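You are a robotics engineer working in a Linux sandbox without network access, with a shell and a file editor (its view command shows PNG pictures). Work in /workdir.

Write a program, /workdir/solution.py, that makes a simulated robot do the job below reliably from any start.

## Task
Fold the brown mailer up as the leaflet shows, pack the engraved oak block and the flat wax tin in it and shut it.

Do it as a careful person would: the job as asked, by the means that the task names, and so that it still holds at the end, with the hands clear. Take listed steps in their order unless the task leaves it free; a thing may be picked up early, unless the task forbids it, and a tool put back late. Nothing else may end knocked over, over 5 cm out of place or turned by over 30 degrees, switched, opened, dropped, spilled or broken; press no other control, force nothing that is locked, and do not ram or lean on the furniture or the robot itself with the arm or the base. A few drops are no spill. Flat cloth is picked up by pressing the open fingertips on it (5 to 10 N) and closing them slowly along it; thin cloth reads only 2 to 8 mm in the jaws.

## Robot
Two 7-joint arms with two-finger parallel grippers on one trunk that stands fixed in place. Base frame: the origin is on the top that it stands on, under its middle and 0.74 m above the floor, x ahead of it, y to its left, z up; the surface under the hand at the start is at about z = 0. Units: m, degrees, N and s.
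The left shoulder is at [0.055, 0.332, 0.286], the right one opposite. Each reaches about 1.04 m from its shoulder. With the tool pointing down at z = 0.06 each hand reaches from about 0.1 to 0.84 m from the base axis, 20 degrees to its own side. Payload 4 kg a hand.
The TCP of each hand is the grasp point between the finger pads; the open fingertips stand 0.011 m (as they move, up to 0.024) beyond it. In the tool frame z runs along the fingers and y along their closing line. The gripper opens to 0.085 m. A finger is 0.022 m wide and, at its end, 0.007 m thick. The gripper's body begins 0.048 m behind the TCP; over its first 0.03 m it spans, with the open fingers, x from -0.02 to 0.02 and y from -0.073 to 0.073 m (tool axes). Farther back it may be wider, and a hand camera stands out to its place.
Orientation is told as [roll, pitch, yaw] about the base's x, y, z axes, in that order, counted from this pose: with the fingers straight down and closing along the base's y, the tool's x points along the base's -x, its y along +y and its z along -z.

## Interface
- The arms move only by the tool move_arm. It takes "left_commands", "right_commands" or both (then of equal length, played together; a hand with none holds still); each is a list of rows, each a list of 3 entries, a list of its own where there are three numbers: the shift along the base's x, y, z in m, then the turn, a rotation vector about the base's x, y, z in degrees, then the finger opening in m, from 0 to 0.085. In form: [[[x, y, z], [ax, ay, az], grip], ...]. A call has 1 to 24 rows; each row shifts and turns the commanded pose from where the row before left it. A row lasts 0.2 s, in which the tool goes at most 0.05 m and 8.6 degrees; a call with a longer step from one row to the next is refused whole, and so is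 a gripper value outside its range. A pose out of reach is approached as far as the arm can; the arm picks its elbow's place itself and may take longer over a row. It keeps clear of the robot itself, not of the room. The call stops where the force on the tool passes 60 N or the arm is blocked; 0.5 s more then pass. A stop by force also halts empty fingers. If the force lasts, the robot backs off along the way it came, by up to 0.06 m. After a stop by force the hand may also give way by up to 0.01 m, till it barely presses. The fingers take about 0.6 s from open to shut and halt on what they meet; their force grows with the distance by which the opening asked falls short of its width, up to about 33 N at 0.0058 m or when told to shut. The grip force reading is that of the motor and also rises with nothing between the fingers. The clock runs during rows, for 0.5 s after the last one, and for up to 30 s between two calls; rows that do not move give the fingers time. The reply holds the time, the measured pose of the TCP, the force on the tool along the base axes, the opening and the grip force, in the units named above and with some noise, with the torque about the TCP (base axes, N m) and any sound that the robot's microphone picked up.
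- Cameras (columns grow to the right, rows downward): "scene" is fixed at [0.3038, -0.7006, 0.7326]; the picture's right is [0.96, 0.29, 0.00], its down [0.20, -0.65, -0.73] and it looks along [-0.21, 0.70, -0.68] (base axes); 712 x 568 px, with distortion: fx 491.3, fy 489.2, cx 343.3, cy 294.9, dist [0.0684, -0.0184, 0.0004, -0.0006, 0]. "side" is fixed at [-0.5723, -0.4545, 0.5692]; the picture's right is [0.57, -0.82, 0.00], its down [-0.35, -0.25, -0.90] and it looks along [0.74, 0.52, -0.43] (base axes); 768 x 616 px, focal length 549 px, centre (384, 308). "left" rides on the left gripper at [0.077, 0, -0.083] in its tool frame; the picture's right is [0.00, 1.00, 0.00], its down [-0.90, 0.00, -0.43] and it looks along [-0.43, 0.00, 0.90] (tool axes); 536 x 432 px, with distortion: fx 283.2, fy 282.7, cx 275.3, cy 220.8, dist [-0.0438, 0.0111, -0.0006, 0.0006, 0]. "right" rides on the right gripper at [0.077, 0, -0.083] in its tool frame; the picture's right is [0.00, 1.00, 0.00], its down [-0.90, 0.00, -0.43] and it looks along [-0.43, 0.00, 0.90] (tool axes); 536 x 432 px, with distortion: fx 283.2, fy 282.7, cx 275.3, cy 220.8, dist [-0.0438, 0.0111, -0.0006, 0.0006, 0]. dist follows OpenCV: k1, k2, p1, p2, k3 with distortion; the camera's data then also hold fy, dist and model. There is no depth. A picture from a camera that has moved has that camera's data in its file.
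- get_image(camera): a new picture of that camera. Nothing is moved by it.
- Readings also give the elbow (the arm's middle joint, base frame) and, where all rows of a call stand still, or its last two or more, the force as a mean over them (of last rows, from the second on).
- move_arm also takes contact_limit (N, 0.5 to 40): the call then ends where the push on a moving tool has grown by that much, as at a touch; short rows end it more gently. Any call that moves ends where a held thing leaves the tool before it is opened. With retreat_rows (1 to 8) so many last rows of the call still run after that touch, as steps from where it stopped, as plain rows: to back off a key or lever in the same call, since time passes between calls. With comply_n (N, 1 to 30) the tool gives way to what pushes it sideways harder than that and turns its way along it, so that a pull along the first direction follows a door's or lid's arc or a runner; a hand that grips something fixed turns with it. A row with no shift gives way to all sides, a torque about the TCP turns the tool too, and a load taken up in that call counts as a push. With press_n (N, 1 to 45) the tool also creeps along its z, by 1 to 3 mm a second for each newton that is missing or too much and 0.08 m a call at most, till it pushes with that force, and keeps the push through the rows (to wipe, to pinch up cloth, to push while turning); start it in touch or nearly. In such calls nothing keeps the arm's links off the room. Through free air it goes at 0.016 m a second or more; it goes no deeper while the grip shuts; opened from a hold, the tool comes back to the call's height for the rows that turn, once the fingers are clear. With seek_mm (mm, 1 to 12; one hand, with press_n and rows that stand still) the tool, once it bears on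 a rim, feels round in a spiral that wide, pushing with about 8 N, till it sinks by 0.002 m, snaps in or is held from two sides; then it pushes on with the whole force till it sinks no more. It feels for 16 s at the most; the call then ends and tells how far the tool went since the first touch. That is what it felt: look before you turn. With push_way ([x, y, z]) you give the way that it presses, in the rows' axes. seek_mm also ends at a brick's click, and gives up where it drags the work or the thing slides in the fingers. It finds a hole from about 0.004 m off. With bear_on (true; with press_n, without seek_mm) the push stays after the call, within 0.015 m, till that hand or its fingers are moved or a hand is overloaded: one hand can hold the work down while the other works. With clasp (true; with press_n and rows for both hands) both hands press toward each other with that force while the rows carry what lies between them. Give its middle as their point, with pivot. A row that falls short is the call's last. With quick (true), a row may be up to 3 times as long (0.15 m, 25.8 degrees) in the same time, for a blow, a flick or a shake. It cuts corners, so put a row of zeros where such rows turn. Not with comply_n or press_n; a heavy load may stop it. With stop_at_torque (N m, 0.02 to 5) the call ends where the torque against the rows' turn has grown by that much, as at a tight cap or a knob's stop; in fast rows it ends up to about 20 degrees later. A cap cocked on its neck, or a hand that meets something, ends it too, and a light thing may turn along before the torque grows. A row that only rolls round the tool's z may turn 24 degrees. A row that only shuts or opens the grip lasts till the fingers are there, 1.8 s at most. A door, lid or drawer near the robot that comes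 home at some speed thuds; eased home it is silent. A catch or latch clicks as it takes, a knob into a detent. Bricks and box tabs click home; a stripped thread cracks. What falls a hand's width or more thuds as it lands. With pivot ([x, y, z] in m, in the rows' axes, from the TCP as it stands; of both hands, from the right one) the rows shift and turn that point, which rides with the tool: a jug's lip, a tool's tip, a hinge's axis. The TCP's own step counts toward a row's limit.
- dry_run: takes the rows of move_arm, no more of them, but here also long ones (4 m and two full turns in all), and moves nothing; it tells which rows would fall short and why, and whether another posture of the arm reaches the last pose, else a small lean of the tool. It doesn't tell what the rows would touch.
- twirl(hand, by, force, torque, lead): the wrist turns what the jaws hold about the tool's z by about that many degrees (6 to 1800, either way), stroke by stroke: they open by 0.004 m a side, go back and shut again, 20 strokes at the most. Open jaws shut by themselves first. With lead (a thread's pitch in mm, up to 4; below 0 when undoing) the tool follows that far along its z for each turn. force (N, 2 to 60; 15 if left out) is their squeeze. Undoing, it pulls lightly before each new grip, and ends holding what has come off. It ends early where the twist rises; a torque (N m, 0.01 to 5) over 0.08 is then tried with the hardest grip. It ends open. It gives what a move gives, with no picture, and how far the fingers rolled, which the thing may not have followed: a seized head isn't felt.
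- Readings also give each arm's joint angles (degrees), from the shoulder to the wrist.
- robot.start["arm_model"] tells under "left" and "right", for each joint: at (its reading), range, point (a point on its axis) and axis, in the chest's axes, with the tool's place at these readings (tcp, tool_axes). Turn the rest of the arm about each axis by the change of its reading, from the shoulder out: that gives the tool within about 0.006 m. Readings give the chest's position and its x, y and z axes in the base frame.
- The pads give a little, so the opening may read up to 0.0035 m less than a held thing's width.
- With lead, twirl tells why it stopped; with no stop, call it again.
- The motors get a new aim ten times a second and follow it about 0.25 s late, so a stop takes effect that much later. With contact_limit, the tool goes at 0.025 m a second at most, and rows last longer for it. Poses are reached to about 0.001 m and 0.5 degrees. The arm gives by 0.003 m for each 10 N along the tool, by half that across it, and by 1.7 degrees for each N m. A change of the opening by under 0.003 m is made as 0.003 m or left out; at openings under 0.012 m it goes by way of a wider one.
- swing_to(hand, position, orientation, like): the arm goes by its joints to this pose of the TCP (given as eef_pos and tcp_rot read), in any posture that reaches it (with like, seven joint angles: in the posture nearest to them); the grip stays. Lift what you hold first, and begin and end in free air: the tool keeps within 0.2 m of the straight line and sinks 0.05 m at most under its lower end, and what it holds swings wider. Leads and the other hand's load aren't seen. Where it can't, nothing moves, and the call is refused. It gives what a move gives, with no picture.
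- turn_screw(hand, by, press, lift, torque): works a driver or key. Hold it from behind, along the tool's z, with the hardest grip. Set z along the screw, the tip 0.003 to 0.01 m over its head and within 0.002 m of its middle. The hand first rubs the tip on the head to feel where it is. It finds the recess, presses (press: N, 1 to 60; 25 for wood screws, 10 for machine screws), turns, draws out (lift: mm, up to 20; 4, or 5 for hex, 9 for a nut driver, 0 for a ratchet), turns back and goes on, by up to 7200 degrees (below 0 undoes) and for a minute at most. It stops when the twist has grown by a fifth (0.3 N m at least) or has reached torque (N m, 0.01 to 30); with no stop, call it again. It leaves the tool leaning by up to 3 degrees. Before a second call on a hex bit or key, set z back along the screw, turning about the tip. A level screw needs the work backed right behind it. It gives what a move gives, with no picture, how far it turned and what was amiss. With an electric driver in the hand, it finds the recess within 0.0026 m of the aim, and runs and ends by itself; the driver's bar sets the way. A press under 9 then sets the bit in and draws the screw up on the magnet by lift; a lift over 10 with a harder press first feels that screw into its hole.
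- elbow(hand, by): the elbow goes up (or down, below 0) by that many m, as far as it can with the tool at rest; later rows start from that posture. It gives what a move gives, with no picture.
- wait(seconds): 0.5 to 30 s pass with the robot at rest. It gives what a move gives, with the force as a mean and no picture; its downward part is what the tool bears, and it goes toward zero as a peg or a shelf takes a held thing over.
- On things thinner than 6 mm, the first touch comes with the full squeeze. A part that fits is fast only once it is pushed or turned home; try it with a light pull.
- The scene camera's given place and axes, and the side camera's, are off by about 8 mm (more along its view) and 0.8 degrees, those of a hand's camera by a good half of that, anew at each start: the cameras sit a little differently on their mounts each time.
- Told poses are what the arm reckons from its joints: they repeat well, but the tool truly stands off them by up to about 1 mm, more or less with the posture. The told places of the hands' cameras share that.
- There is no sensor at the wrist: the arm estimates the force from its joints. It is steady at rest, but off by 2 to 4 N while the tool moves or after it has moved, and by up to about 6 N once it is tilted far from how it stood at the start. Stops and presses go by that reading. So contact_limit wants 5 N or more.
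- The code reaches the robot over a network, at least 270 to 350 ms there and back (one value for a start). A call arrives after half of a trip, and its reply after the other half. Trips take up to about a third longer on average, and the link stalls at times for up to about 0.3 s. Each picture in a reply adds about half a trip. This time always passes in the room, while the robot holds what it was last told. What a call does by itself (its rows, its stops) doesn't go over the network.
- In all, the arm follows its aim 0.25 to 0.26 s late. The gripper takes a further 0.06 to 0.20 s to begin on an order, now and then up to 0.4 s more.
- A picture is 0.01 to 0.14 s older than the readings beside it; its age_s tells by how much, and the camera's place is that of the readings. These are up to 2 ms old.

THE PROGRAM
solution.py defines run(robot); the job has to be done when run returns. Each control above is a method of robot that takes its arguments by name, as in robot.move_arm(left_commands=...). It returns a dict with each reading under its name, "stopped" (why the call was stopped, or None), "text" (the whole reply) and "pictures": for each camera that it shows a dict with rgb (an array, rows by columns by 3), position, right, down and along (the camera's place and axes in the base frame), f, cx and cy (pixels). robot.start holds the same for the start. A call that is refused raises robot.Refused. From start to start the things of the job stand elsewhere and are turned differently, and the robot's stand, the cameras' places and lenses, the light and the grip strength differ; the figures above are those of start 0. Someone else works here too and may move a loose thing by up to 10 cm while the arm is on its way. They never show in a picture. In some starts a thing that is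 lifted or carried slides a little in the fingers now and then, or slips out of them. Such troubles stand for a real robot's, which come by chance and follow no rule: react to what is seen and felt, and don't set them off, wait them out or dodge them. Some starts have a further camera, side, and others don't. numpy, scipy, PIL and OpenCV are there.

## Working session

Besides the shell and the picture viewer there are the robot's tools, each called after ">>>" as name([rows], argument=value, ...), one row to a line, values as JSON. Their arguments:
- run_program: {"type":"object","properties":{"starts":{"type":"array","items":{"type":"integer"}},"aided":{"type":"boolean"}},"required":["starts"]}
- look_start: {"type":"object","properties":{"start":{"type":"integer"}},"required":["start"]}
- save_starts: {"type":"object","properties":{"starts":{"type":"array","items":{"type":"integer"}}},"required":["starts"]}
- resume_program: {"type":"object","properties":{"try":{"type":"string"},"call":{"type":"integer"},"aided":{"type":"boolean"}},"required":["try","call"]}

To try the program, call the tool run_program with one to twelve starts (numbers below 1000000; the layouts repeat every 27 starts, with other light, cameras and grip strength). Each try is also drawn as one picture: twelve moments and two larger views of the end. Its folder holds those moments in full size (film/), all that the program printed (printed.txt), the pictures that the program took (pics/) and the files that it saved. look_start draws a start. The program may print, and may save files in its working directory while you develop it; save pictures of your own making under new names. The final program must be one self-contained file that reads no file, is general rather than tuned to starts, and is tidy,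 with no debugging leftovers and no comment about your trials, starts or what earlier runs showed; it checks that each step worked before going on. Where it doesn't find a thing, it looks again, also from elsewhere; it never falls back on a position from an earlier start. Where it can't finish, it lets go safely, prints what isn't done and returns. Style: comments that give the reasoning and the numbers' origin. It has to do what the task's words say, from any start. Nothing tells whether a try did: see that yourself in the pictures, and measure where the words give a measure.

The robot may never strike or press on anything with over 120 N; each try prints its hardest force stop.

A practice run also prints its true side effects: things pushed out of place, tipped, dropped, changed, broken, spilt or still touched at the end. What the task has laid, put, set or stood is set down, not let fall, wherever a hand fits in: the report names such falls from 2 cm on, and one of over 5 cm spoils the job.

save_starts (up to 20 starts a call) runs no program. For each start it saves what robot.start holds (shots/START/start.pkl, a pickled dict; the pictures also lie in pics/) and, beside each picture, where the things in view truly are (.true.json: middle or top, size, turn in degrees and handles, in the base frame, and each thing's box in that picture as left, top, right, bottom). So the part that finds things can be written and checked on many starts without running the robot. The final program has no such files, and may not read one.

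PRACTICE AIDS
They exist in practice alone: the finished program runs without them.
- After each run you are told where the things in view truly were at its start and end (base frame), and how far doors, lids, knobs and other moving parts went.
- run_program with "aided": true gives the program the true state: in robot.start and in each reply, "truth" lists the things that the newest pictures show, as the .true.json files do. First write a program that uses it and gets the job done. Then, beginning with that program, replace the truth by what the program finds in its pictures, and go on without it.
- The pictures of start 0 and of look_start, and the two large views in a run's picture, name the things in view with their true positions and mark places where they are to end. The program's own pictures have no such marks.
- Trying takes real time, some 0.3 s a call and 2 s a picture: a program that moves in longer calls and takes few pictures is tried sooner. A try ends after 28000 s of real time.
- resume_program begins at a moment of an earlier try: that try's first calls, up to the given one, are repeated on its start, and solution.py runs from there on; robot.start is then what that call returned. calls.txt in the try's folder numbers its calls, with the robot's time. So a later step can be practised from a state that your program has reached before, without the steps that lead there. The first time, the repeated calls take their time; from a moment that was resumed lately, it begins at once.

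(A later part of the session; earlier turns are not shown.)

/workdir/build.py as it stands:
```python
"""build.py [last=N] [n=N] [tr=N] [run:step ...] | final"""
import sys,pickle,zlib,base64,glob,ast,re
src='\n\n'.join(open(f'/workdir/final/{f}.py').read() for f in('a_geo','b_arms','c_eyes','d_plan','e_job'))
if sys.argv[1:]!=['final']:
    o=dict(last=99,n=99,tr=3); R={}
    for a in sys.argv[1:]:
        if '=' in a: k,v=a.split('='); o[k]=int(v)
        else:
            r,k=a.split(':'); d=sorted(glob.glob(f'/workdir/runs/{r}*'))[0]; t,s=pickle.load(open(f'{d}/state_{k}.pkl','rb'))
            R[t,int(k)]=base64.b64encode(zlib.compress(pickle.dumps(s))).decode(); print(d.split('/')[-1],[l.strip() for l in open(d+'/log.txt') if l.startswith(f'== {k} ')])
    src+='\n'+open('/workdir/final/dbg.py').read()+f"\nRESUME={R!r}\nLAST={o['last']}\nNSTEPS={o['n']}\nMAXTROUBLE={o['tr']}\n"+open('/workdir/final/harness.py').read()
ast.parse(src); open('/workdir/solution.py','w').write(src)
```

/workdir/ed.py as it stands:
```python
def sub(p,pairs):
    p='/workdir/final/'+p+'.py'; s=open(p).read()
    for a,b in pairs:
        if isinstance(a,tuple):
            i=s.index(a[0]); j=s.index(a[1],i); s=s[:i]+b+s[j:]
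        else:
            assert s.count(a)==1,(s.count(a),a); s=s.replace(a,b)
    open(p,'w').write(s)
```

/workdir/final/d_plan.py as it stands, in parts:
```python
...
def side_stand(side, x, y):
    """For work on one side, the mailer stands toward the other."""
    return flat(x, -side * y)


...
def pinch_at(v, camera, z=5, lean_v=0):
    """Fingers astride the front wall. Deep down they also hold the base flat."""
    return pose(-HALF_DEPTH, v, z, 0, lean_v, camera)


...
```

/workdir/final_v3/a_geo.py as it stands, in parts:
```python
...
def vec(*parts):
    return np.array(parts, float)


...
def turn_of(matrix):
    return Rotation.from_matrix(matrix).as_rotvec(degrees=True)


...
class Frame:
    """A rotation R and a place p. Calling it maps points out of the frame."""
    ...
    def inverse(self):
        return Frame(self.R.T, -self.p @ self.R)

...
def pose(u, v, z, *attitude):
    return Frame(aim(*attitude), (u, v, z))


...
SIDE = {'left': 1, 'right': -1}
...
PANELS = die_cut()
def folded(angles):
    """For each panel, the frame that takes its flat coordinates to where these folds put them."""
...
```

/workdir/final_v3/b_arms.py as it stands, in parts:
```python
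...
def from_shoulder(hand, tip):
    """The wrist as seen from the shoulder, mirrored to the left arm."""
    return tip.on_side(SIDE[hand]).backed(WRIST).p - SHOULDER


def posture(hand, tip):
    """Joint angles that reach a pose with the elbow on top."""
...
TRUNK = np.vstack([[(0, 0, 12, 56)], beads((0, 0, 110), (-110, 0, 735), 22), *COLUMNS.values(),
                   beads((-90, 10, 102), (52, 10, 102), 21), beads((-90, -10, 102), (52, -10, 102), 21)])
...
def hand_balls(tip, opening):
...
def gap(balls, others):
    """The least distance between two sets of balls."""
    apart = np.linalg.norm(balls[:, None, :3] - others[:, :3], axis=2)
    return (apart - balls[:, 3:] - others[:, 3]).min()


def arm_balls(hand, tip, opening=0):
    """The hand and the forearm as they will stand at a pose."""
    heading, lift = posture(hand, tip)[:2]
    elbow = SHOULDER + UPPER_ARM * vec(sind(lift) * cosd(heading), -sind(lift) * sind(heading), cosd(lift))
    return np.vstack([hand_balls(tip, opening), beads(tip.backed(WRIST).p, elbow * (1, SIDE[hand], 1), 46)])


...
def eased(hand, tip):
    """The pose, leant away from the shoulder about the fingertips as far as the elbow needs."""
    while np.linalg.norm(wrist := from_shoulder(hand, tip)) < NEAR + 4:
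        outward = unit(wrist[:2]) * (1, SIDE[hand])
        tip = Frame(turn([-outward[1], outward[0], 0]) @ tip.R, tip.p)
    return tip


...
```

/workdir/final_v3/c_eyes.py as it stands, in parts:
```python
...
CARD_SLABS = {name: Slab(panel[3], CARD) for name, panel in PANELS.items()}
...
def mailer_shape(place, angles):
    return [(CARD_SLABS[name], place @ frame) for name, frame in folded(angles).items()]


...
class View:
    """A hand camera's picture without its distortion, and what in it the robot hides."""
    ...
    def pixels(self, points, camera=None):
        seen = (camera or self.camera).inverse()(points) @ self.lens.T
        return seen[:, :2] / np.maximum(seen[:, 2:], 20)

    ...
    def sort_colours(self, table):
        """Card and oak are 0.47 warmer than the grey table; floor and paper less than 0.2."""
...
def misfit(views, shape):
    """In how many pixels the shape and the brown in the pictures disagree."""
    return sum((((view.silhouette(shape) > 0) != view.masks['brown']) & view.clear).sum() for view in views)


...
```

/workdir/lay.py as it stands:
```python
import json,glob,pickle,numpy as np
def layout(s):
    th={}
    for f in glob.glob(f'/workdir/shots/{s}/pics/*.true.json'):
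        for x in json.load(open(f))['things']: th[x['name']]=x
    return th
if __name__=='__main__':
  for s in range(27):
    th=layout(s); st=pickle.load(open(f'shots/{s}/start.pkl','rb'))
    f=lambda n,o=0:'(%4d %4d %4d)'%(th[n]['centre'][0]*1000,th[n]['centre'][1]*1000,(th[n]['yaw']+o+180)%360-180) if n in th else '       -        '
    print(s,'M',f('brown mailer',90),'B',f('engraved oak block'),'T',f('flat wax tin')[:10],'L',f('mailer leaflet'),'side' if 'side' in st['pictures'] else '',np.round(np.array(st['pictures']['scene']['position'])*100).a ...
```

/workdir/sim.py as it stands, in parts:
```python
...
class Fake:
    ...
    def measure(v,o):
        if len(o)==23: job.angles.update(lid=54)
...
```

```bash
cd /workdir; cat runs/067_start13/log.txt | cut -c1-200; ls runs/067_start13
```

```text
   call 6 force {'left': array([22.5, 12.9, 22. ]), 'right': array([-16.2,  -8.9,   0.3])}
wait 3 c 7 [22.3  1.9 13.9]
front=91 back=147 lid=-56 lbe=-26 rbe=-26
   call 9 force {'left': array([20.2, 10.7, 29.6]), 'right': array([-16.2,  -9.1,  -0.3])}
wait 3 c 10 [20.3 -0.2 24.1]
front=91 back=152 lid=-63 lbe=-41 rbe=-41
   call 12 force {'left': array([19.4,  7.9, 36.8]), 'right': array([-16.4,  -8.9,   0.1])}
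wait 3 c 13 [18.3 -1.4 25.2]
front=91 back=161 lid=-76 lbe=-74 rbe=-74
wait 7 c 16 [18.  -1.8 25.7]
front=99 back=161 lid=-87 lbe=-78 rbe=-78
== 4 call 25 t 369.5
wait 4 c 47 [ 2.5 -1.5  0.4]
lfe=146 front=90 back=84 lbe=-44 rbe=-44
wait 4 c 52 [0.3 0.  2.5]
lbe=140 front=90 lfe=85 back=73 lw=65 lid=-40
== 5 call 60 t 460.7
wait 4 c 81 [0.2 0.1 5.8]
rfe=142 front=90 lfe=85 lbe=81 rbe=-36 back=82
wait 4 c 86 [ 1.2 -0.6  2.8]
rbe=143 front=90 lfe=85 rfe=83 back=82 lbe=81 lid=-38
== 6 call 94 t 548.5
1 c96 l[-62  43   5] F[ 0 -1  3] g3 r[ -11 -136  185] F[-1  0  0] g85 (231.2,67.8,0.0) back=81 lbe=81 rbe=83 rfe=83
2 c98 l[-62  43   5] F[ 0 -1  3] g3 r[ -11 -136  185] F[-1  0  0] g85 (231.2,67.8,0.0) back=81 lbe=81 rbe=83 rfe=83
3 c100 l[-62  43   5] F[ 0 -1  3] g3 r[ -11 -136  185] F[-1  0  0] g85 (231.2,67.6,0.0) back=81 lbe=81 rbe=83 rfe=83
4 c102 l[-62  43   5] F[0 0 3] g3 r[ -11 -136  185] F[-1  0  0] g85 (231.2,67.6,0.0) back=81 lbe=81 rbe=83 rfe=83
5 c104 l[-62  43   5] F[ 0 -1  4] g3 r[ -11 -136  185] F[-1  0  0] g85 (231.2,67.8,0.0) back=81 lbe=81 rbe=83 rfe=83
6 c106 l[-62  43   5] F[ 1 -2  4] g3 r[ -11 -136  185] F[-1  0  0] g85 (231.2,67.8,0.0) back=82 lbe=81 rbe=83 rfe=83
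7 c108 l[-62  43   5] F[ 1 -2  4] g3 r[ -11 -136  185] F[-1  0  0] g85 (231.2,67.6,0.0) back=82 lbe=81 rbe=83 rfe=83
8 c110 l[-62  44   5] F[ 1 -2  4] g3 r[ -11 -136  185] F[-1  0  0] g85 (231.2,67.4,0.0) back=82 lbe=80 rbe=83 rfe=83
9 c116 l[-62  43   6] F[1 0 3] g3 r[ -11 -137  185] F[0 0 0] g0 (231.2,67.8,0.0) back=82 lbe=80 rbe=83 rfe=82
10 c119 l[-62  43   6] F[0 0 4] g3 r[  -8 -282   12] F[0 1 0] g0 (231.2,67.6,0.0) back=83 lbe=80 rbe=83 rfe=82
11 c121 l[-59  44  44] F[ 0 -1  0] g3 r[ -11 -282   12] F[0 1 0] g0 (234.2,68.0,0.0) back=81 lbe=80 rbe=83 rfe=82
12 c123 l[-59  44  43] F[ 0 -2  0] g3 r[ -11 -272    9] F[ 0  1 -2] g0 (234.2,68.0,0.0) back=81 lbe=80 rbe=83 rfe=82
13 c125 l[-59  43  43] F[0 2 1] g3 r[ -10 -247    9] F[ 1 -2 -2] g0 (234.0,69.4,0.0) back=81 lbe=80 rbe=83 rfe=82
14 c127 l[-61  43   6] F[1 0 3] g3 r[ -14 -225   30] F[-1  1 -3] g0 (231.6,68.6,1.0) back=81 lbe=80 rbe=83 rfe=82 ri=9 ro=16 rt=10
15 c129 l[-62  43   5] F[-1 -1  4] g3 r[  -9 -203   63] F[ 1  0 -2] g0 (231.4,68.4,0.0) back=81 lbe=80 rbe=83 rfe=84 ri=10 ro=32 rt=11
16 c131 l[-62  43   5] F[ 0 -1  4] g3 r[   0 -176   85] F[-1 -1 -1] g0 (231.8,68.4,0.0) back=81 lbe=80 rbe=83 rfe=86 ri=7 ro=52 rt=8
17 c133 l[-62  43   5] F[-1 -1  6] g3 r[   1 -145  104] F[ 0  0 -2] g0 (230.8,68.0,0.0) back=81 lbe=80 rbe=85 rfe=88 ri=6 ro=69 rt=6
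18 c135 l[-62  43   5] F[ 0 -1  5] g3 r[   0 -110  113] F[-1  0 -2] g0 (231.4,68.0,0.0) back=81 lbe=80 rbe=89 rfe=89 ri=4 ro=87 rt=5
19 c137 l[-61  44   5] F[-1  1  6] g3 r[ -1 -85 105] F[-1 -2  0] g20 (231.2,69.0,1.0) back=81 lbe=80 rbe=90 rfe=90 ri=13 ro=90 rt=25
20 c139 l[-61  44   5] F[-1  0  5] g3 r[ -1 -81  81] F[-1  1  3] g51 (231.6,68.6,1.0) back=81 lbe=80 rbe=91 rfe=90 ri=15 ro=90 rt=49
21 c141 l[-62  43   5] F[ 0 -2  4] g3 r[  0 -81  55] F[0 2 3] g66 (231.4,68.0,0.0) back=82 lbe=80 rbe=89 rfe=89 ri=14 ro=88 rt=76
22 c143 l[-61  43   5] F[ 0 -2  3] g3 r[  1 -82  38] F[1 1 3] g58 (230.8,67.8,0.0) back=83 lbe=80 rbe=90 rfe=89 ri=36 ro=88 rt=81
23 c145 l[-61  44   5] F[ 0 -3  4] g3 r[  1 -86  29] F[0 1 2] g46 (230.6,67.0,0.0) back=83 lbe=80 rbe=89 rfe=89 ri=52 ro=88 rt=84
24 c147 l[-61  44   5] F[ 0 -3  4] g3 r[  1 -87  11] F[-1  0  3] g43 (230.6,67.0,0.0) back=84 lbe=80 rbe=89 rfe=90 ri=65 ro=89 rt=86
25 c149 l[-61  44   5] F[ 0 -3  3] g3 r[  1 -92  17] F[0 2 0] g31 (230.6,67.0,0.0) back=84 lbe=80 rbe=89 rfe=90 ri=73 ro=89 rt=86
26 c151 l[-61  44   6] F[ 0 -3  3] g3 r[  1 -94  16] F[ 0  3 -1] g24 (230.6,66.8,0.0) back=84 lbe=80 rbe=89 rfe=90 ri=79 ro=89 rt=87
27 c153 l[-62  43   5] F[ 1 -5  3] g3 r[  2 -95  17] F[0 4 0] g21 (230.8,65.4,-1.0) back=84 lbe=80 rbe=89 rfe=90 ri=86 ro=89 rt=82
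28 c155 l[-61  44   5] F[ 1 -3  5] g3 r[   1 -100   18] F[-1  4  2] g9 (230.8,66.4,0.0) back=84 lbe=80 rbe=90 rfe=90 ri=109 ro=90 rt=71
   call 156 move_arm: None ['heard: click, click']
29 c157 l[-61  44   5] F[ 1 -3  4] g3 r[   1 -100   16] F[-2  0 25] g10 (230.8,66.4,0.0) back=85 lbe=80 rbe=90 rfe=90 ri=100 ro=90 rt=80
30 c159 l[-62  43   5] F[ 1 -1  4] g3 r[   1 -101   16] F[0 0 0] g40 (230.8,67.6,0.0) back=88 lbe=80 rbe=90 rfe=90 ri=99 ro=90 rt=80
31 c161 l[-61  43   5] F[ 1 -1  4] g3 r[   1 -103   91] F[-1  0 -2] g40 (230.8,67.6,0.0) back=88 lbe=80 lid=-40 rbe=90 rfe=90 ri=99 ro=90 rt=80
32 c163 l[-61  43   5] F[ 1 -1  4] g3 r[   1 -103   90] F[-1  0 -2] g0 (230.8,67.6,0.0) back=88 lbe=80 lid=-40 rbe=90 rfe=90 ri=99 ro=90 rt=80
33 c165 l[-62  43   5] F[ 1 -1  4] g3 r[   1 -100   76] F[-1  0  0] g0 (230.8,67.6,0.0) back=88 lbe=80 lid=-40 rbe=90 rfe=90 ri=99 ro=90 rt=80
34 c167 l[-61  43   5] F[ 1 -1  4] g3 r[  1 -99  70] F[-2  0 10] g0 (230.8,67.8,0.0) back=88 lbe=80 lid=-40 rbe=90 rfe=90 ri=99 ro=90 rt=80
wait 2 c 168 [ 0.8 -0.8  4.2]
rt=80 front=90 ri=99 ro=90 lfe=85 rbe=90 rfe=90 lbe=80 back=88 lid=-40
35 c171 l[-61  43   5] F[ 1 -1  4] g3 r[   1 -100  130] F[0 0 0] g0 (230.8,67.8,0.0) back=88 lbe=80 rbe=90 rfe=90 ri=99 ro=90 rt=80
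calls.txt
film
film.png
k01_scene.png
k02_scene.png
k03_scene.png
k04_scene.png
k05_scene.png
k06_scene.png
k07_scene.png
k08_scene.png
k09_scene.png
k10_scene.png
k11_scene.png
k12_scene.png
k13_scene.png
k14_scene.png
k15_scene.png
k16_scene.png
k17_scene.png
k18_scene.png
k19_scene.png
k20_scene.png
k21_scene.png
k22_scene.png
k23_scene.png
k24_scene.png
k25_scene.png
k26_scene.png
k27_scene.png
k28_scene.png
k29_scene.png
k30_scene.png
k31_scene.png
k32_scene.png
k33_scene.png
k34_scene.png
k35_scene.png
log.txt
pics
printed.txt
solution.py
state_4.pkl
state_5.pkl
state_6.pkl
```

View /workdir/runs/067_start13/film.png

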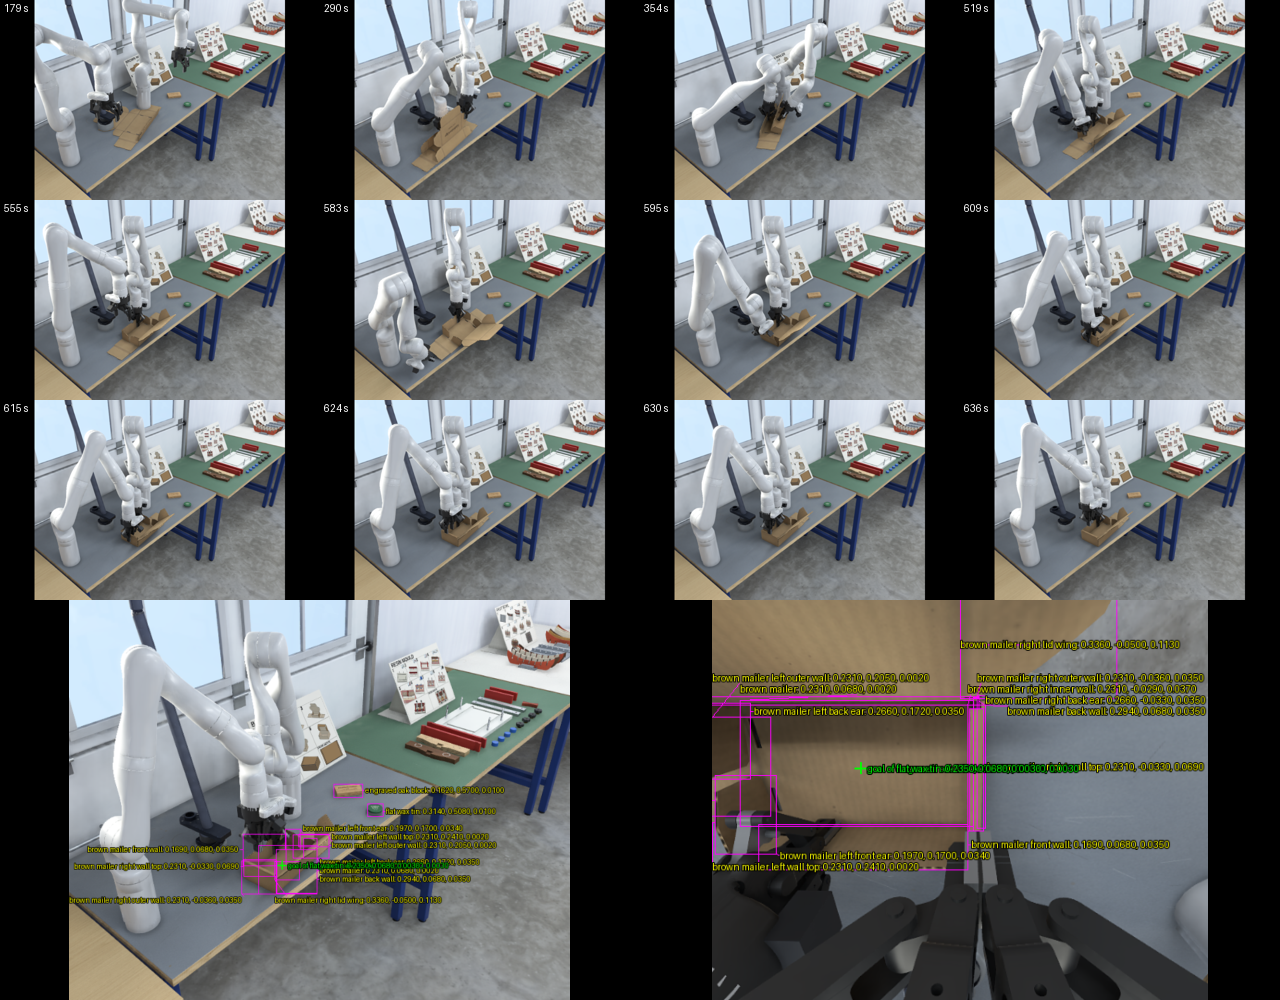

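```bash
cd /workdir; cat > t15.py <<'EOF'
for f in('a_geo','b_arms','c_eyes','d_plan','e_job','dbg'): exec(open(f'/workdir/final/{f}.py').read())
def face(name,angles):
    o=np.array(PANELS[name][3],np.float32); g=np.array([(u,v) for u in np.arange(o[:,0].min(),o[:,0].max()+1,4) for v in np.arange(o[:,1].min(),o[:,1].max()+1,4)])
    g=np.array([p for p in g if cv2.pointPolygonTest(o,tuple(map(float,p)),False)>=0]); P=np.vstack([np.c_[g,np.full(len(g),1.5)],CARD_SLABS[name].points])
    P=folded(angles)[name](P); return np.c_[P,np.zeros(len(P))]
if __name__=='__main__':
  A={'back':84,'lid':-38,'front':90,'left front ear':85}
  W=np.vstack([face('left wing',A),face('lid',A)]); FE=np.vstack([face('left front ear',A),face('front',A)])
  K=[(195, 50, 60, 210, 100, 14, 20, 70), (168, 38, 120, 200, 60, 3, 36, 100), (168, 38, 120, 185, 18, 0, 40, 100),
    (168, 38, 120, 122, 16, 0, 40, 100), (188, 47, 98, 134, 18, 0, 40, 98), (208, 55, 77, 142, 20, 3, 39, 92),
    (226, 63, 52, 143, 24, 7, 34, 78), (232, 66, 32, 132, 28, 8, 28, 62), (232, 66, 20, 113, 31, 5, 22, 60),
    (232, 66, 19, 93, 32, 2, 16, 60), (232, 66, 29, 69, 32, 0, 12, 60)]
  for x,y,*k in K:
    S=side_stand(1,x,y); H=arm_balls('right',S@pinch_at(-45,-90)); print(k)
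    for cam in (k[-1],20,40,90,110,130,150):
        T=eased('left',S@pose(*k[:-1],cam)); L=S.inverse()@T; b=hand_balls(L,0)
        print('   ',cam,'wing %.0f front %.0f holder %.0f trunk %.0f span %.0f'%(gap(b,W),gap(b,FE),gap(arm_balls('left',T),H),gap(arm_balls('left',T),TRUNK),np.linalg.norm(from_shoulder('left',T))),np.round(posture('left',T)[4:]),'eased %.0f'%np.linalg.norm(turn_of(L.R@pose(*k[:-1],cam).R.T)))
EOF
python3 t15.py
```

```text
[60, 210, 100, 14, 20, 70]
    70 wing 62 front 128 holder 221 trunk 147 span 302 [-34.  42. -52.] eased 0
    20 wing 62 front 126 holder 219 trunk 156 span 302 [-34.  42.  -6.] eased 0
    40 wing 62 front 127 holder 220 trunk 148 span 302 [-34.  42. -25.] eased 0
    90 wing 63 front 127 holder 219 trunk 144 span 302 [-34.  42. -71.] eased 0
    110 wing 64 front 126 holder 218 trunk 130 span 302 [-34.  42. -91.] eased 0
    130 wing 66 front 126 holder 217 trunk 112 span 302 [ -34.   42. -112.] eased 0
    150 wing 64 front 125 holder 214 trunk 105 span 302 [ -34.   42. -134.] eased 0
[120, 200, 60, 3, 36, 100]
    100 wing 57 front 146 holder 252 trunk 136 span 261 [-68.  38. -25.] eased 3
    20 wing 55 front 149 holder 253 trunk 154 span 261 [-68.  38.  47.] eased 3
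    40 wing 56 front 149 holder 255 trunk 154 span 261 [-68.  38.  26.] eased 3
    90 wing 57 front 147 holder 252 trunk 144 span 261 [-68.  38. -17.] eased 3
    110 wing 56 front 146 holder 252 trunk 129 span 261 [-68.  38. -33.] eased 3
    130 wing 55 front 146 holder 247 trunk 118 span 261 [-68.  38. -52.] eased 3
    150 wing 54 front 146 holder 246 trunk 108 span 261 [-68.  38. -73.] eased 3
[120, 185, 18, 0, 40, 100]
    100 wing 67 front 137 holder 251 trunk 136 span 262 [-83.  40.  -7.] eased 7
    20 wing 53 front 140 holder 254 trunk 156 span 262 [-83.  40.  65.] eased 7
    40 wing 65 front 139 holder 255 trunk 156 span 262 [-83.  40.  43.] eased 7
    90 wing 68 front 137 holder 254 trunk 142 span 262 [-83.  40.   1.] eased 7
    110 wing 65 front 136 holder 248 trunk 129 span 262 [-83.  40. -15.] eased 7
    130 wing 58 front 136 holder 242 trunk 120 span 262 [-83.  40. -32.] eased 7
    150 wing 51 front 137 holder 241 trunk 111 span 262 [-83.  40. -52.] eased 7
[120, 122, 16, 0, 40, 100]
    100 wing 1 front 104 holder 197 trunk 154 span 262 [-97.  40.  -9.] eased 7
    20 wing 3 front 114 holder 204 trunk 166 span 262 [-97.  40.  63.] eased 7
    40 wing 10 front 113 holder 206 trunk 166 span 262 [-97.  40.  41.] eased 7
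    90 wing 1 front 104 holder 201 trunk 159 span 262 [-97.  40.  -1.] eased 7
    110 wing 3 front 104 holder 194 trunk 149 span 262 [-97.  40. -17.] eased 7
    130 wing 0 front 107 holder 190 trunk 144 span 262 [-97.  40. -34.] eased 7
    150 wing -12 front 112 holder 191 trunk 144 span 262 [-97.  40. -54.] eased 7
[98, 134, 18, 0, 40, 98]
    98 wing 15 front 93 holder 196 trunk 154 span 264 [-94.  40. -10.] eased 8
    20 wing -0 front 96 holder 201 trunk 168 span 264 [-94.  40.  61.] eased 8
    40 wing 13 front 95 holder 202 trunk 168 span 264 [-94.  40.  39.] eased 8
    90 wing 15 front 93 holder 199 trunk 158 span 264 [-94.  40.  -4.] eased 8
    110 wing 14 front 93 holder 191 trunk 148 span 264 [-94.  40. -19.] eased 8
    130 wing 14 front 94 holder 186 trunk 142 span 264 [-94.  40. -37.] eased 8
    150 wing 6 front 94 holder 186 trunk 141 span 264 [-94.  40. -57.] eased 8
[77, 142, 20, 3, 39, 92]
    92 wing 29 front 77 holder 195 trunk 158 span 264 [-94.  39.  -5.] eased 5
    20 wing -1 front 80 holder 197 trunk 168 span 264 [-94.  39.  60.] eased 5
    40 wing 10 front 79 holder 198 trunk 168 span 264 [-94.  39.  38.] eased 5
    90 wing 29 front 77 holder 196 trunk 159 span 264 [-94.  39.  -4.] eased 5
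    110 wing 26 front 77 holder 187 trunk 149 span 264 [-94.  39. -20.] eased 5
    130 wing 25 front 77 holder 181 trunk 142 span 264 [-94.  39. -37.] eased 5
    150 wing 21 front 78 holder 178 trunk 141 span 264 [-94.  39. -58.] eased 5
[52, 143, 24, 7, 34, 78]
    78 wing 19 front 57 holder 182 trunk 164 span 260 [-95.  35.   3.] eased 0
    20 wing 12 front 59 holder 180 trunk 164 span 260 [-95.  35.  56.] eased 0
    40 wing 4 front 59 holder 180 trunk 164 span 260 [-95.  35.  36.] eased 0
    90 wing 26 front 57 holder 180 trunk 161 span 260 [-95.  35.  -7.] eased 0
    110 wing 32 front 56 holder 171 trunk 150 span 260 [-95.  35. -24.] eased 0
    130 wing 31 front 56 holder 162 trunk 144 span 260 [-95.  35. -43.] eased 0
    150 wing 30 front 56 holder 159 trunk 144 span 260 [-95.  35. -65.] eased 0
[32, 132, 28, 8, 28, 62]
    62 wing 4 front 35 holder 151 trunk 174 span 270 [-89.  28.   0.] eased 0
    20 wing 21 front 36 holder 152 trunk 174 span 270 [-89.  28.  40.] eased 0
    40 wing 13 front 37 holder 152 trunk 174 span 270 [-89.  28.  20.] eased 0
    90 wing 12 front 34 holder 155 trunk 165 span 270 [-89.  28. -24.] eased 0
    110 wing 25 front 33 holder 145 trunk 156 span 270 [-89.  28. -43.] eased 0
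    130 wing 32 front 33 holder 135 trunk 153 span 270 [-89.  28. -63.] eased 0
    150 wing 27 front 33 holder 131 trunk 152 span 270 [-89.  28. -84.] eased 0
[20, 113, 31, 5, 22, 60]
    60 wing 19 front 13 holder 115 trunk 154 span 275 [-88.  21. -11.] eased 0
    20 wing 12 front 16 holder 118 trunk 155 span 275 [-88.  21.  28.] eased 0
    40 wing 24 front 14 holder 116 trunk 159 span 275 [-88.  21.   8.] eased 0
    90 wing 10 front 12 holder 119 trunk 141 span 275 [-88.  21. -39.] eased 0
    110 wing 15 front 12 holder 111 trunk 139 span 275 [-88.  21. -58.] eased 0
    130 wing 28 front 12 holder 101 trunk 143 span 275 [-88.  21. -78.] eased 0
    150 wing 37 front 13 holder 97 trunk 144 span 275 [-88.  21. -99.] eased 0
[19, 93, 32, 2, 16, 60]
    60 wing 23 front 7 holder 82 trunk 138 span 300 [-65.  14. -44.] eased 0
    20 wing 3 front 10 holder 90 trunk 139 span 300 [-65.  14.  -4.] eased 0
    40 wing 17 front 9 holder 84 trunk 144 span 300 [-65.  14. -24.] eased 0
    90 wing 18 front 7 holder 89 trunk 126 span 300 [-65.  14. -73.] eased 0
    110 wing 17 front 8 holder 80 trunk 126 span 300 [-65.  14. -92.] eased 0
    130 wing 22 front 10 holder 71 trunk 132 span 300 [ -65.   14. -112.] eased 0
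    150 wing 31 front 12 holder 68 trunk 121 span 300 [ -65.   14. -132.] eased 0
[29, 69, 32, 0, 12, 60]
    60 wing 16 front 25 holder 60 trunk 136 span 335 [-31.  14. -83.] eased 0
    20 wing 4 front 26 holder 64 trunk 140 span 335 [-31.  14. -42.] eased 0
    40 wing 10 front 25 holder 59 trunk 147 span 335 [-31.  14. -63.] eased 0
    90 wing 15 front 27 holder 67 trunk 128 span 335 [ -31.   14. -112.] eased 0
    110 wing 14 front 29 holder 55 trunk 130 span 335 [ -31.   14. -132.] eased 0
    130 wing 16 front 32 holder 48 trunk 134 span 335 [ -31.   14. -151.] eased 0
    150 wing 19 front 31 holder 49 trunk 112 span 335 [ -31.   14. -171.] eased 0
```

```bash
cd /workdir; cat > e8.py <<'EOF'
from ed import sub
sub('d_plan',[(("    (168, 38, 120, 122, 16, 0, 40, 100)","# The path of the side"),
"""    (168, 38, 122, 130, 14, 0, 41, 100), (188, 47, 98, 135, 17, 0, 40, 100), (208, 55, 77, 142, 20, 3, 39, 105),
    (226, 63, 52, 143, 24, 7, 34, 115), (232, 66, 32, 132, 28, 8, 28, 125), (232, 66, 20, 113, 31, 5, 22, 132),
    (232, 66, 19, 93, 32, 2, 16, 132), (232, 66, 29, 69, 32, -2, 12, 128))]
""")])
sub('e_job',[("pose(0, 140, 40, 5, 15, 55), pose(-10, 150, 130, 5, 10, 55)]","pose(0, 140, 40, 5, 15, 125), pose(-10, 150, 130, 5, 10, 100)]")])
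EOF
python3 e8.py; ls runs/067_start13/pics | head -40; cat runs/067_start13/pics/$(ls runs/067_start13/pics | grep right.json | head -1); sed -n 1,400p runs/067_start13/calls.txt | grep -n get_image | sed -n 20,60p
```

```text
140_left.json
140_left.png
148_scene.json
148_scene.png
151_scene.json
151_scene.png
154_scene.json
154_scene.png
157_scene.json
157_scene.png
164_left.json
164_left.png
165_scene.json
165_scene.png
176_right.json
176_right.png
177_left.json
177_left.png
185_left.json
185_left.png
190_scene.json
190_scene.png
195_scene.json
195_scene.png
201_left.json
201_left.png
202_scene.json
202_scene.png
211_left.json
211_left.png
212_right.json
212_right.png
220_right.json
220_right.png
226_scene.json
226_scene.png
231_scene.json
231_scene.png
237_right.json
237_right.png
{"position": [0.1356, -0.1761, 0.2433], "right": [-1.0, -0.0017, 0.0036], "down": [0.0001, 0.9037, 0.4281], "along": [-0.004, 0.4281, -0.9037], "f": 283.2, "cx": 275.3, "cy": 220.8, "fy": 282.7, "dist": [-0.0438, 0.0111, -0.0006, 0.0006, 0], "model": "radial", "age_s": 0.109}104:104 311.2 s get_image
106:106 315.0 s get_image
113:113 333.8 s get_image
116:116 339.2 s get_image
119:119 344.7 s get_image
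122:122 354.4 s get_image
129:129 369.9 s get_image
130:130 370.8 s get_image
140:140 398.1 s get_image
141:141 398.7 s get_image
148:148 416.4 s get_image
153:153 431.2 s get_image
158:158 447.3 s get_image
164:164 461.1 s get_image
165:165 463.6 s get_image
174:174 483.7 s get_image
175:175 484.3 s get_image
182:182 504.3 s get_image
187:187 519.1 s get_image
192:192 535.0 s get_image
198:198 548.9 s get_image
199:199 549.7 s get_image
201:201 551.3 s get_image
203:203 553.0 s get_image
205:205 554.6 s get_image
207:207 556.3 s get_image
209:209 557.9 s get_image
211:211 559.5 s get_image
213:213 561.1 s get_image
215:215 562.8 s get_image
219:219 569.0 s get_image
221:221 571.8 s get_image
224:224 580.6 s get_image
226:226 583.0 s get_image
228:228 584.8 s get_image
230:230 586.8 s get_image
232:232 589.0 s get_image
234:234 591.1 s get_image
236:236 593.1 s get_image
238:238 595.2 s get_image
240:240 597.2 s get_image
```

```bash
cd /workdir; ls runs/067_start13/pics | grep -v scene | grep png | tr '\n' ' '; cat > t16.py <<'EOF'
import pickle,json,sys
for f in('a_geo','b_arms','c_eyes','d_plan','e_job','dbg'): exec(open(f'/workdir/final/{f}.py').read())
from PIL import Image
fr=lambda x:Frame(np.array(x[1]),x[2]) if isinstance(x,tuple) and len(x)==3 and isinstance(x[0],str) else {k:fr(v) for k,v in x.items()} if isinstance(x,dict) else x
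def load(run,state): return fr(pickle.load(open(f'runs/{run}/state_{state}.pkl','rb'))[1])
def mkview(run,name,S,balls=TRUNK):
    p=json.load(open(f'runs/{run}/pics/{name}.json')); p['rgb']=np.array(Image.open(f'runs/{run}/pics/{name}.png').convert('RGB')); h=name.split('_')[1]
    v=View(h,p,S['mount'][h],balls); v.sort_colours(S['table'][h]); v.rgb=cv2.undistort(p['rgb'],v.lens,vec(*p['dist'])); return v
def draw(v,shape):
    im=v.rgb[...,::-1].copy(); im[~v.clear]//=3
    c,_=cv2.findContours(np.uint8(v.masks['brown']),cv2.RETR_LIST,cv2.CHAIN_APPROX_NONE); cv2.drawContours(im,c,-1,(0,255,255),1)
    for slab,frame in shape:
        px=v.pixels(frame(slab.corners)); cv2.polylines(im,[np.int32(px[slab.faces[1]])],True,(255,0,255),1)
    return im
if __name__=='__main__':
    S=load('067_start13',6); J=S['job']; balls=np.vstack([TRUNK]+[arm_balls(h,S['at'][h],S['opening'][h]) for h in SIDE])
    v=mkview('067_start13',sys.argv[1],S,balls); A=dict(J['angles']); A.update({'left front ear':85,'right front ear':85})
    for e in('right front ear','right back ear'): print(e,[(a,misfit([v],mailer_shape(J['box'],{**A,e:a}))) for a in(-40,-20,0,30,60,85)])
    cv2.imwrite('v/a.png',cv2.resize(draw(v,mailer_shape(J['box'],A)),None,fx=1.6,fy=1.6))
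EOF
python3 t16.py 220_right
```

```text
140_left.png 164_left.png 176_right.png 177_left.png 185_left.png 201_left.png 211_left.png 212_right.png 220_right.png 237_right.png 258_right.png right front ear [(-40, np.int64(24995)), (-20, np.int64(25273)), (0, np.int64(25980)), (30, np.int64(26455)), (60, np.int64(26455)), (85, np.int64(26455))]
right back ear [(-40, np.int64(25863)), (-20, np.int64(25712)), (0, np.int64(25215)), (30, np.int64(26082)), (60, np.int64(26455)), (85, np.int64(26455))]
```

View /workdir/v/a.png

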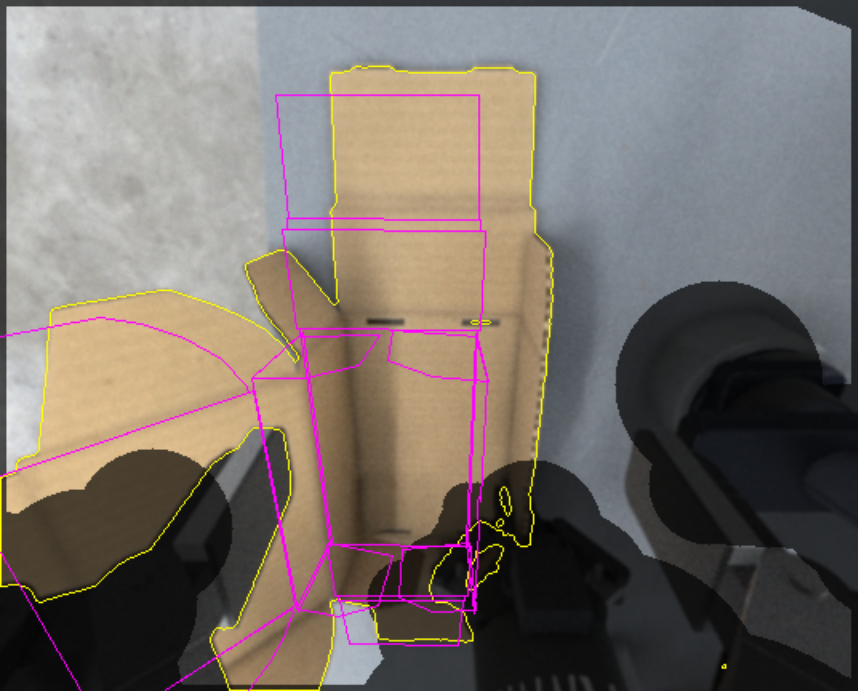

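```bash
cd /workdir; cat > e8.py <<'EOF'
from ed import sub
sub('e_job',[("""            self.measure(views, [{ear: angle} for angle in (-20, 0, 30, 85)])""","""            self.measure(views, [{ear: angle} for angle in (85, 5, -20, -45)])""")])
EOF
python3 e8.py; python3 sim.py 13 | cut -c1-200; python3 build.py tr=1 067_start13:4; grep -n " 369.5\| 369.9" runs/067_start13/calls.txt
```

```text
13 (171.0,139.4,-167.0) block>[160. 568.] pr25 pr-45 pl45 pr-45 block>box tin>box pr-55 pr-55 820 cpu6
('crease the back wall', 'l', 'wall') (0, 13, array([259., 214.,  36.])) 1
('fold in the left ears', 'r', 'trunk') (-10, 13, array([124.,  23.,   5.])) 1
('crease the tuck', 'l', 'other') (-7, 13, array([359.,  85., 144.])) 1
067_start13 ['== 4 call 25 t 369.5']
128:128 369.5 s swing_to
129:129 369.9 s get_image
```

>>> resume_program(try="067_start13", call=129, aided=true)

```text
start 13: the program ran to its end; ended at 806 s after 166 calls; force stops 0; side effects: none; picture: runs/068_start13/film.png
truly, at the start (base frame, m): brown mailer middle [0.171, 0.139, 0.002], turned 103.0 degrees; engraved oak block middle [0.059, -0.208, 0.01], turned 34.0 degrees; brown mailer inside top [0.167, 0.139, 0.003], turned 103.0 degrees; flat wax tin middle [0.314, 0.508, 0.01], turned 35.0 degrees; brown mailer left front ear middle [0.292, 0.037, 0.002], turned to -0.0 degrees (shut 90.0, open 0.0); brown mailer left wall top middle [0.211, -0.03, 0.002], turned to 0.0 degrees (shut 90.0, open 0.0); brown mailer left outer wall middle [0.203, 0.006, 0.002], turned to 0.0 degrees (shut 90.0, open 0.0); brown mailer left inner wall middle [0.22, -0.065, 0.002], turned to 0.0 degrees (shut 90.0, open 0.0); brown mailer front wall middle [0.263, 0.162, 0.002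], turned to 0.0 degrees (shut 90.0, open 0.0); brown mailer left back ear middle [0.109, -0.006, 0.002], turned to 0.0 degrees (shut 90.0, open 0.0); brown mailer right front ear middle [0.232, 0.285, 0.002], turned to -0.0 degrees (shut 90.0, open 0.0); brown mailer back wall middle [0.078, 0.117, 0.002], turned to -0.0 degrees (shut 90.0, open 0.0); brown mailer right outer wall middle [0.139, 0.273, 0.002], turned to 0.0 degrees (shut 90.0, open 0.0); brown mailer left lid wing middle [0.014, -0.018, 0.002], turned to 0.0 degrees (shut 90.0, open 0.0); brown mailer right wall top middle [0.13, 0.309, 0.002], turned to 0.0 degrees (shut 90.0, open 0.0)
truly, at the end (base frame, m): brown mailer middle [0.222, 0.024, 0.002], turned -90.0 degrees; engraved oak block middle [0.215, -0.004, 0.013], turned -180.0 degrees; brown mailer inside top [0.226, 0.024, 0.003], turned -90.0 degrees; flat wax tin middle [0.29, 0.563, 0.01], turned 36.0 degrees; brown mailer right lid wing middle [0.325, -0.093, 0.114], turned to 0.0 degrees (shut 90.0, open 0.0); brown mailer tuck flap middle [0.384, 0.024, 0.181], turned to -0.6 degrees (shut 90.0, open 0.0); brown mailer right wall top middle [0.222, -0.076, 0.069], turned to 79.9 degrees (shut 90.0, open 0.0); brown mailer left lid wing middle [0.324, 0.141, 0.114], turned to 0.3 degrees (shut 90.0, open 0.0); brown mailer lid middle [0.324, 0.024, 0.114], turned to -40.6 degrees (shut 90.0, open 0.0); brown mailer right back ear middle [0.257, -0.076, 0.034], turned to 89.6 degrees (shut 90.0, open 0.0); brown mailer right outer wall middle [0.222, -0.08, 0.035], turned to 89.7 degrees (shut 90.0, open 0.0); brown mailer right inner wall middle [0.222, -0.073, 0.037], turned to 99.4 degrees (shut 90.0, open 0.0); brown mailer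 left wall top middle [0.222, 0.124, 0.069], turned to 81.4 degrees (shut 90.0, open 0.0); brown mailer left back ear middle [0.256, 0.124, 0.034], turned to 89.5 degrees (shut 90.0, open 0.0); brown mailer left outer wall middle [0.222, 0.127, 0.035], turned to 89.6 degrees (shut 90.0, open 0.0); brown mailer left inner wall middle [0.222, 0.12, 0.037], turned to 97.9 degrees (shut 90.0, open 0.0)
truly, parts that move: brown mailer left front ear turns from 90 (shut) to 0 (open) degrees: -0 at the start, -0 to 147.1 on the way, 89.6 at the end; brown mailer left wall top turns from 90 (shut) to 0 (open) degrees: 0 at the start, 0 to 99.4 on the way, 81.4 at the end; brown mailer left outer wall turns from 90 (shut) to 0 (open) degrees: 0 at the start, 0 to 90.3 on the way, 89.6 at the end; brown mailer left inner wall turns from 90 (shut) to 0 (open) degrees: 0 at the start, 0 to 108.7 on the way, 97.9 at the end; brown mailer front wall turns from 90 (shut) to 0 (open) degrees: 0 at the start, 0 to 99 on the way, 90 at the end; brown mailer left back ear turns from 90 (shut) to 0 (open) degrees: 0 at the start, -77.6 to 146.3 on the way, 89.5 at the end; brown mailer right front ear turns from 90 (shut) to 0 (open) degrees: -0 at the start, -0 to 143.4 on the way, 89.6 at the end; brown mailer back wall turns from 90 (shut) to 0 (open) degrees: -0 at the start, -0 to 161.8 on the way, 89.2 at the end
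Trying to pack the tin: the fingers met something on their way down to the tin.
Trying to pack the tin: the tin is no longer where it was.
```

```bash
cd /workdir; cat runs/068_start13/log.txt | cut -c1-220
```

```text
== 4 fold in the left ears call 0 t 369.9
 >carry c1 (205.0,-54.0,0.0)
 >pinch c7 right [-61.4 -45.    5. ] -90
 look rl 1s c11 t397 (203.9,-52.3,0.3) front=76 back=89 lid=-44 | err(-2.6,-2.6,0.3) true front=75 back=86 lid=-39 rbe=-44
 >carry c14 (205.0,-54.0,0.0)
 look l 0s c18 t416 (205.0,-54.9,-0.0) front=89 back=85 lid=-43 | err(0.4,-3.9,-0.0) true front=90 back=84 lid=-39 rbe=-44 lbe=-44
 look l 0s c32 t464 (232.0,-66.0,0.0) front=88 back=80 lid=-41 | err(0.2,-3.2,0.0) true front=90 back=80 lid=-41 rbe=-44 lfe=85 lbe=83
  measured lfe=85 | true lfe=85
  measured lbe=85 | true lbe=83
== 5 fold in the right ears call 32 t 464.5
 >pinch c32 left [-61.4  45.    5. ] 90
 look lr 1s c42 t485 (230.0,-65.2,0.2) front=76 back=80 lid=-40 | err(-1.8,-2.2,0.2) true front=76 back=80 lid=-41 rbe=-44 lfe=85 lbe=83
 >carry c45 (205.0,54.0,0.0)
 look r 0s c49 t506 (205.0,55.7,-0.0) front=89 back=82 lid=-41 | err(0.4,-1.7,-0.0) true front=90 back=81 lid=-41 rbe=-37 lfe=85 lbe=83
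 look r 0s c63 t553 (232.0,64.6,-0.0) front=89 back=80 lid=-40 | err(0.8,-2.4,-0.0) true front=90 rfe=83 back=80 lid=-41 rbe=81 lfe=85 lbe=83
  measured rfe=85 | true rfe=83
  measured rbe=85 | true rbe=81
== 6 roll the right wall over call 63 t 553.2
 >carry c63 (232.0,66.0,0.0)
 look r 0s c68 t562 (232.0,66.7,-0.0) front=89 back=81 lid=-40 | err(1.4,-2.3,-0.0) true front=90 rfe=83 back=81 lid=-40 rbe=81 lfe=85 lbe=83
   call 86 wait: None ['heard: click, click']
== 7 roll the left wall over call 87 t 604.3
 >pinch c87 right [-61.4 -45.    5. ] -90
 look rl 0s c98 t630 (228.8,66.4,-0.2) lid=-40 | err(-1.7,-2.6,-0.2) true front=90 rfe=90 back=88 lid=-40 ro=90 rbe=90 rt=80 lfe=85 ri=99 lbe=83
 >carry c101 (232.0,-66.0,0.0)
 look l 0s c105 t650 (232.0,-66.9,-0.0) lid=-41 | err(-0.4,-2.9,-0.0) true front=90 rfe=90 back=88 lid=-41 ro=90 rbe=90 rt=80 lfe=85 ri=99 lbe=83
   call 112 move_arm: stopped in row 23 (left hand): the held thing left the tool; the commanded pose is now the measured one []
   call 120 move_arm: None ['heard: click, click']
== 8 pack the block call 125 t 692.2
 >carry c128 (222.0,20.0,0.0)
  item block c138 (159.7,567.2,45.4) | true [162. 570.  10.] 45.0
 look r 0s c144 t741 (218.9,22.7,0.1) lid=-39 | err(-3.3,-1.3,0.1) true front=90 rfe=90 back=89 lid=-41 ro=90 rbe=90 rt=80 lfe=85 ri=99 lo=90 lbe=83 lt=81 li=98
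   call 146 move_arm: stopped in row 19 (left hand): the force on the tool changed by as much as was asked; the commanded pose now l []
== 9 pack the tin call 151 t 767.0
  item tin c155 (310.5,506.3,0.6) | true [314. 508.  10.] 35.0
   call 157 move_arm: stopped in row 2 (left hand): the force on the tool changed by as much as was asked; the commanded pose now li []
!! trouble at call 157 
 look  0s c162 t796 (219.4,21.4,-0.0) lid=-38 | err(-2.6,-2.6,-0.0) true front=90 rfe=90 back=89 lid=-41 ro=90 rbe=90 rt=80 lfe=90 ri=99 lo=90 lbe=90 lt=81 li=98
  item tin c166 (288.7,560.7,0.7) | true [290. 563.  10.] 36.0
!! trouble at call 166 
end call 166 t 805.5
```

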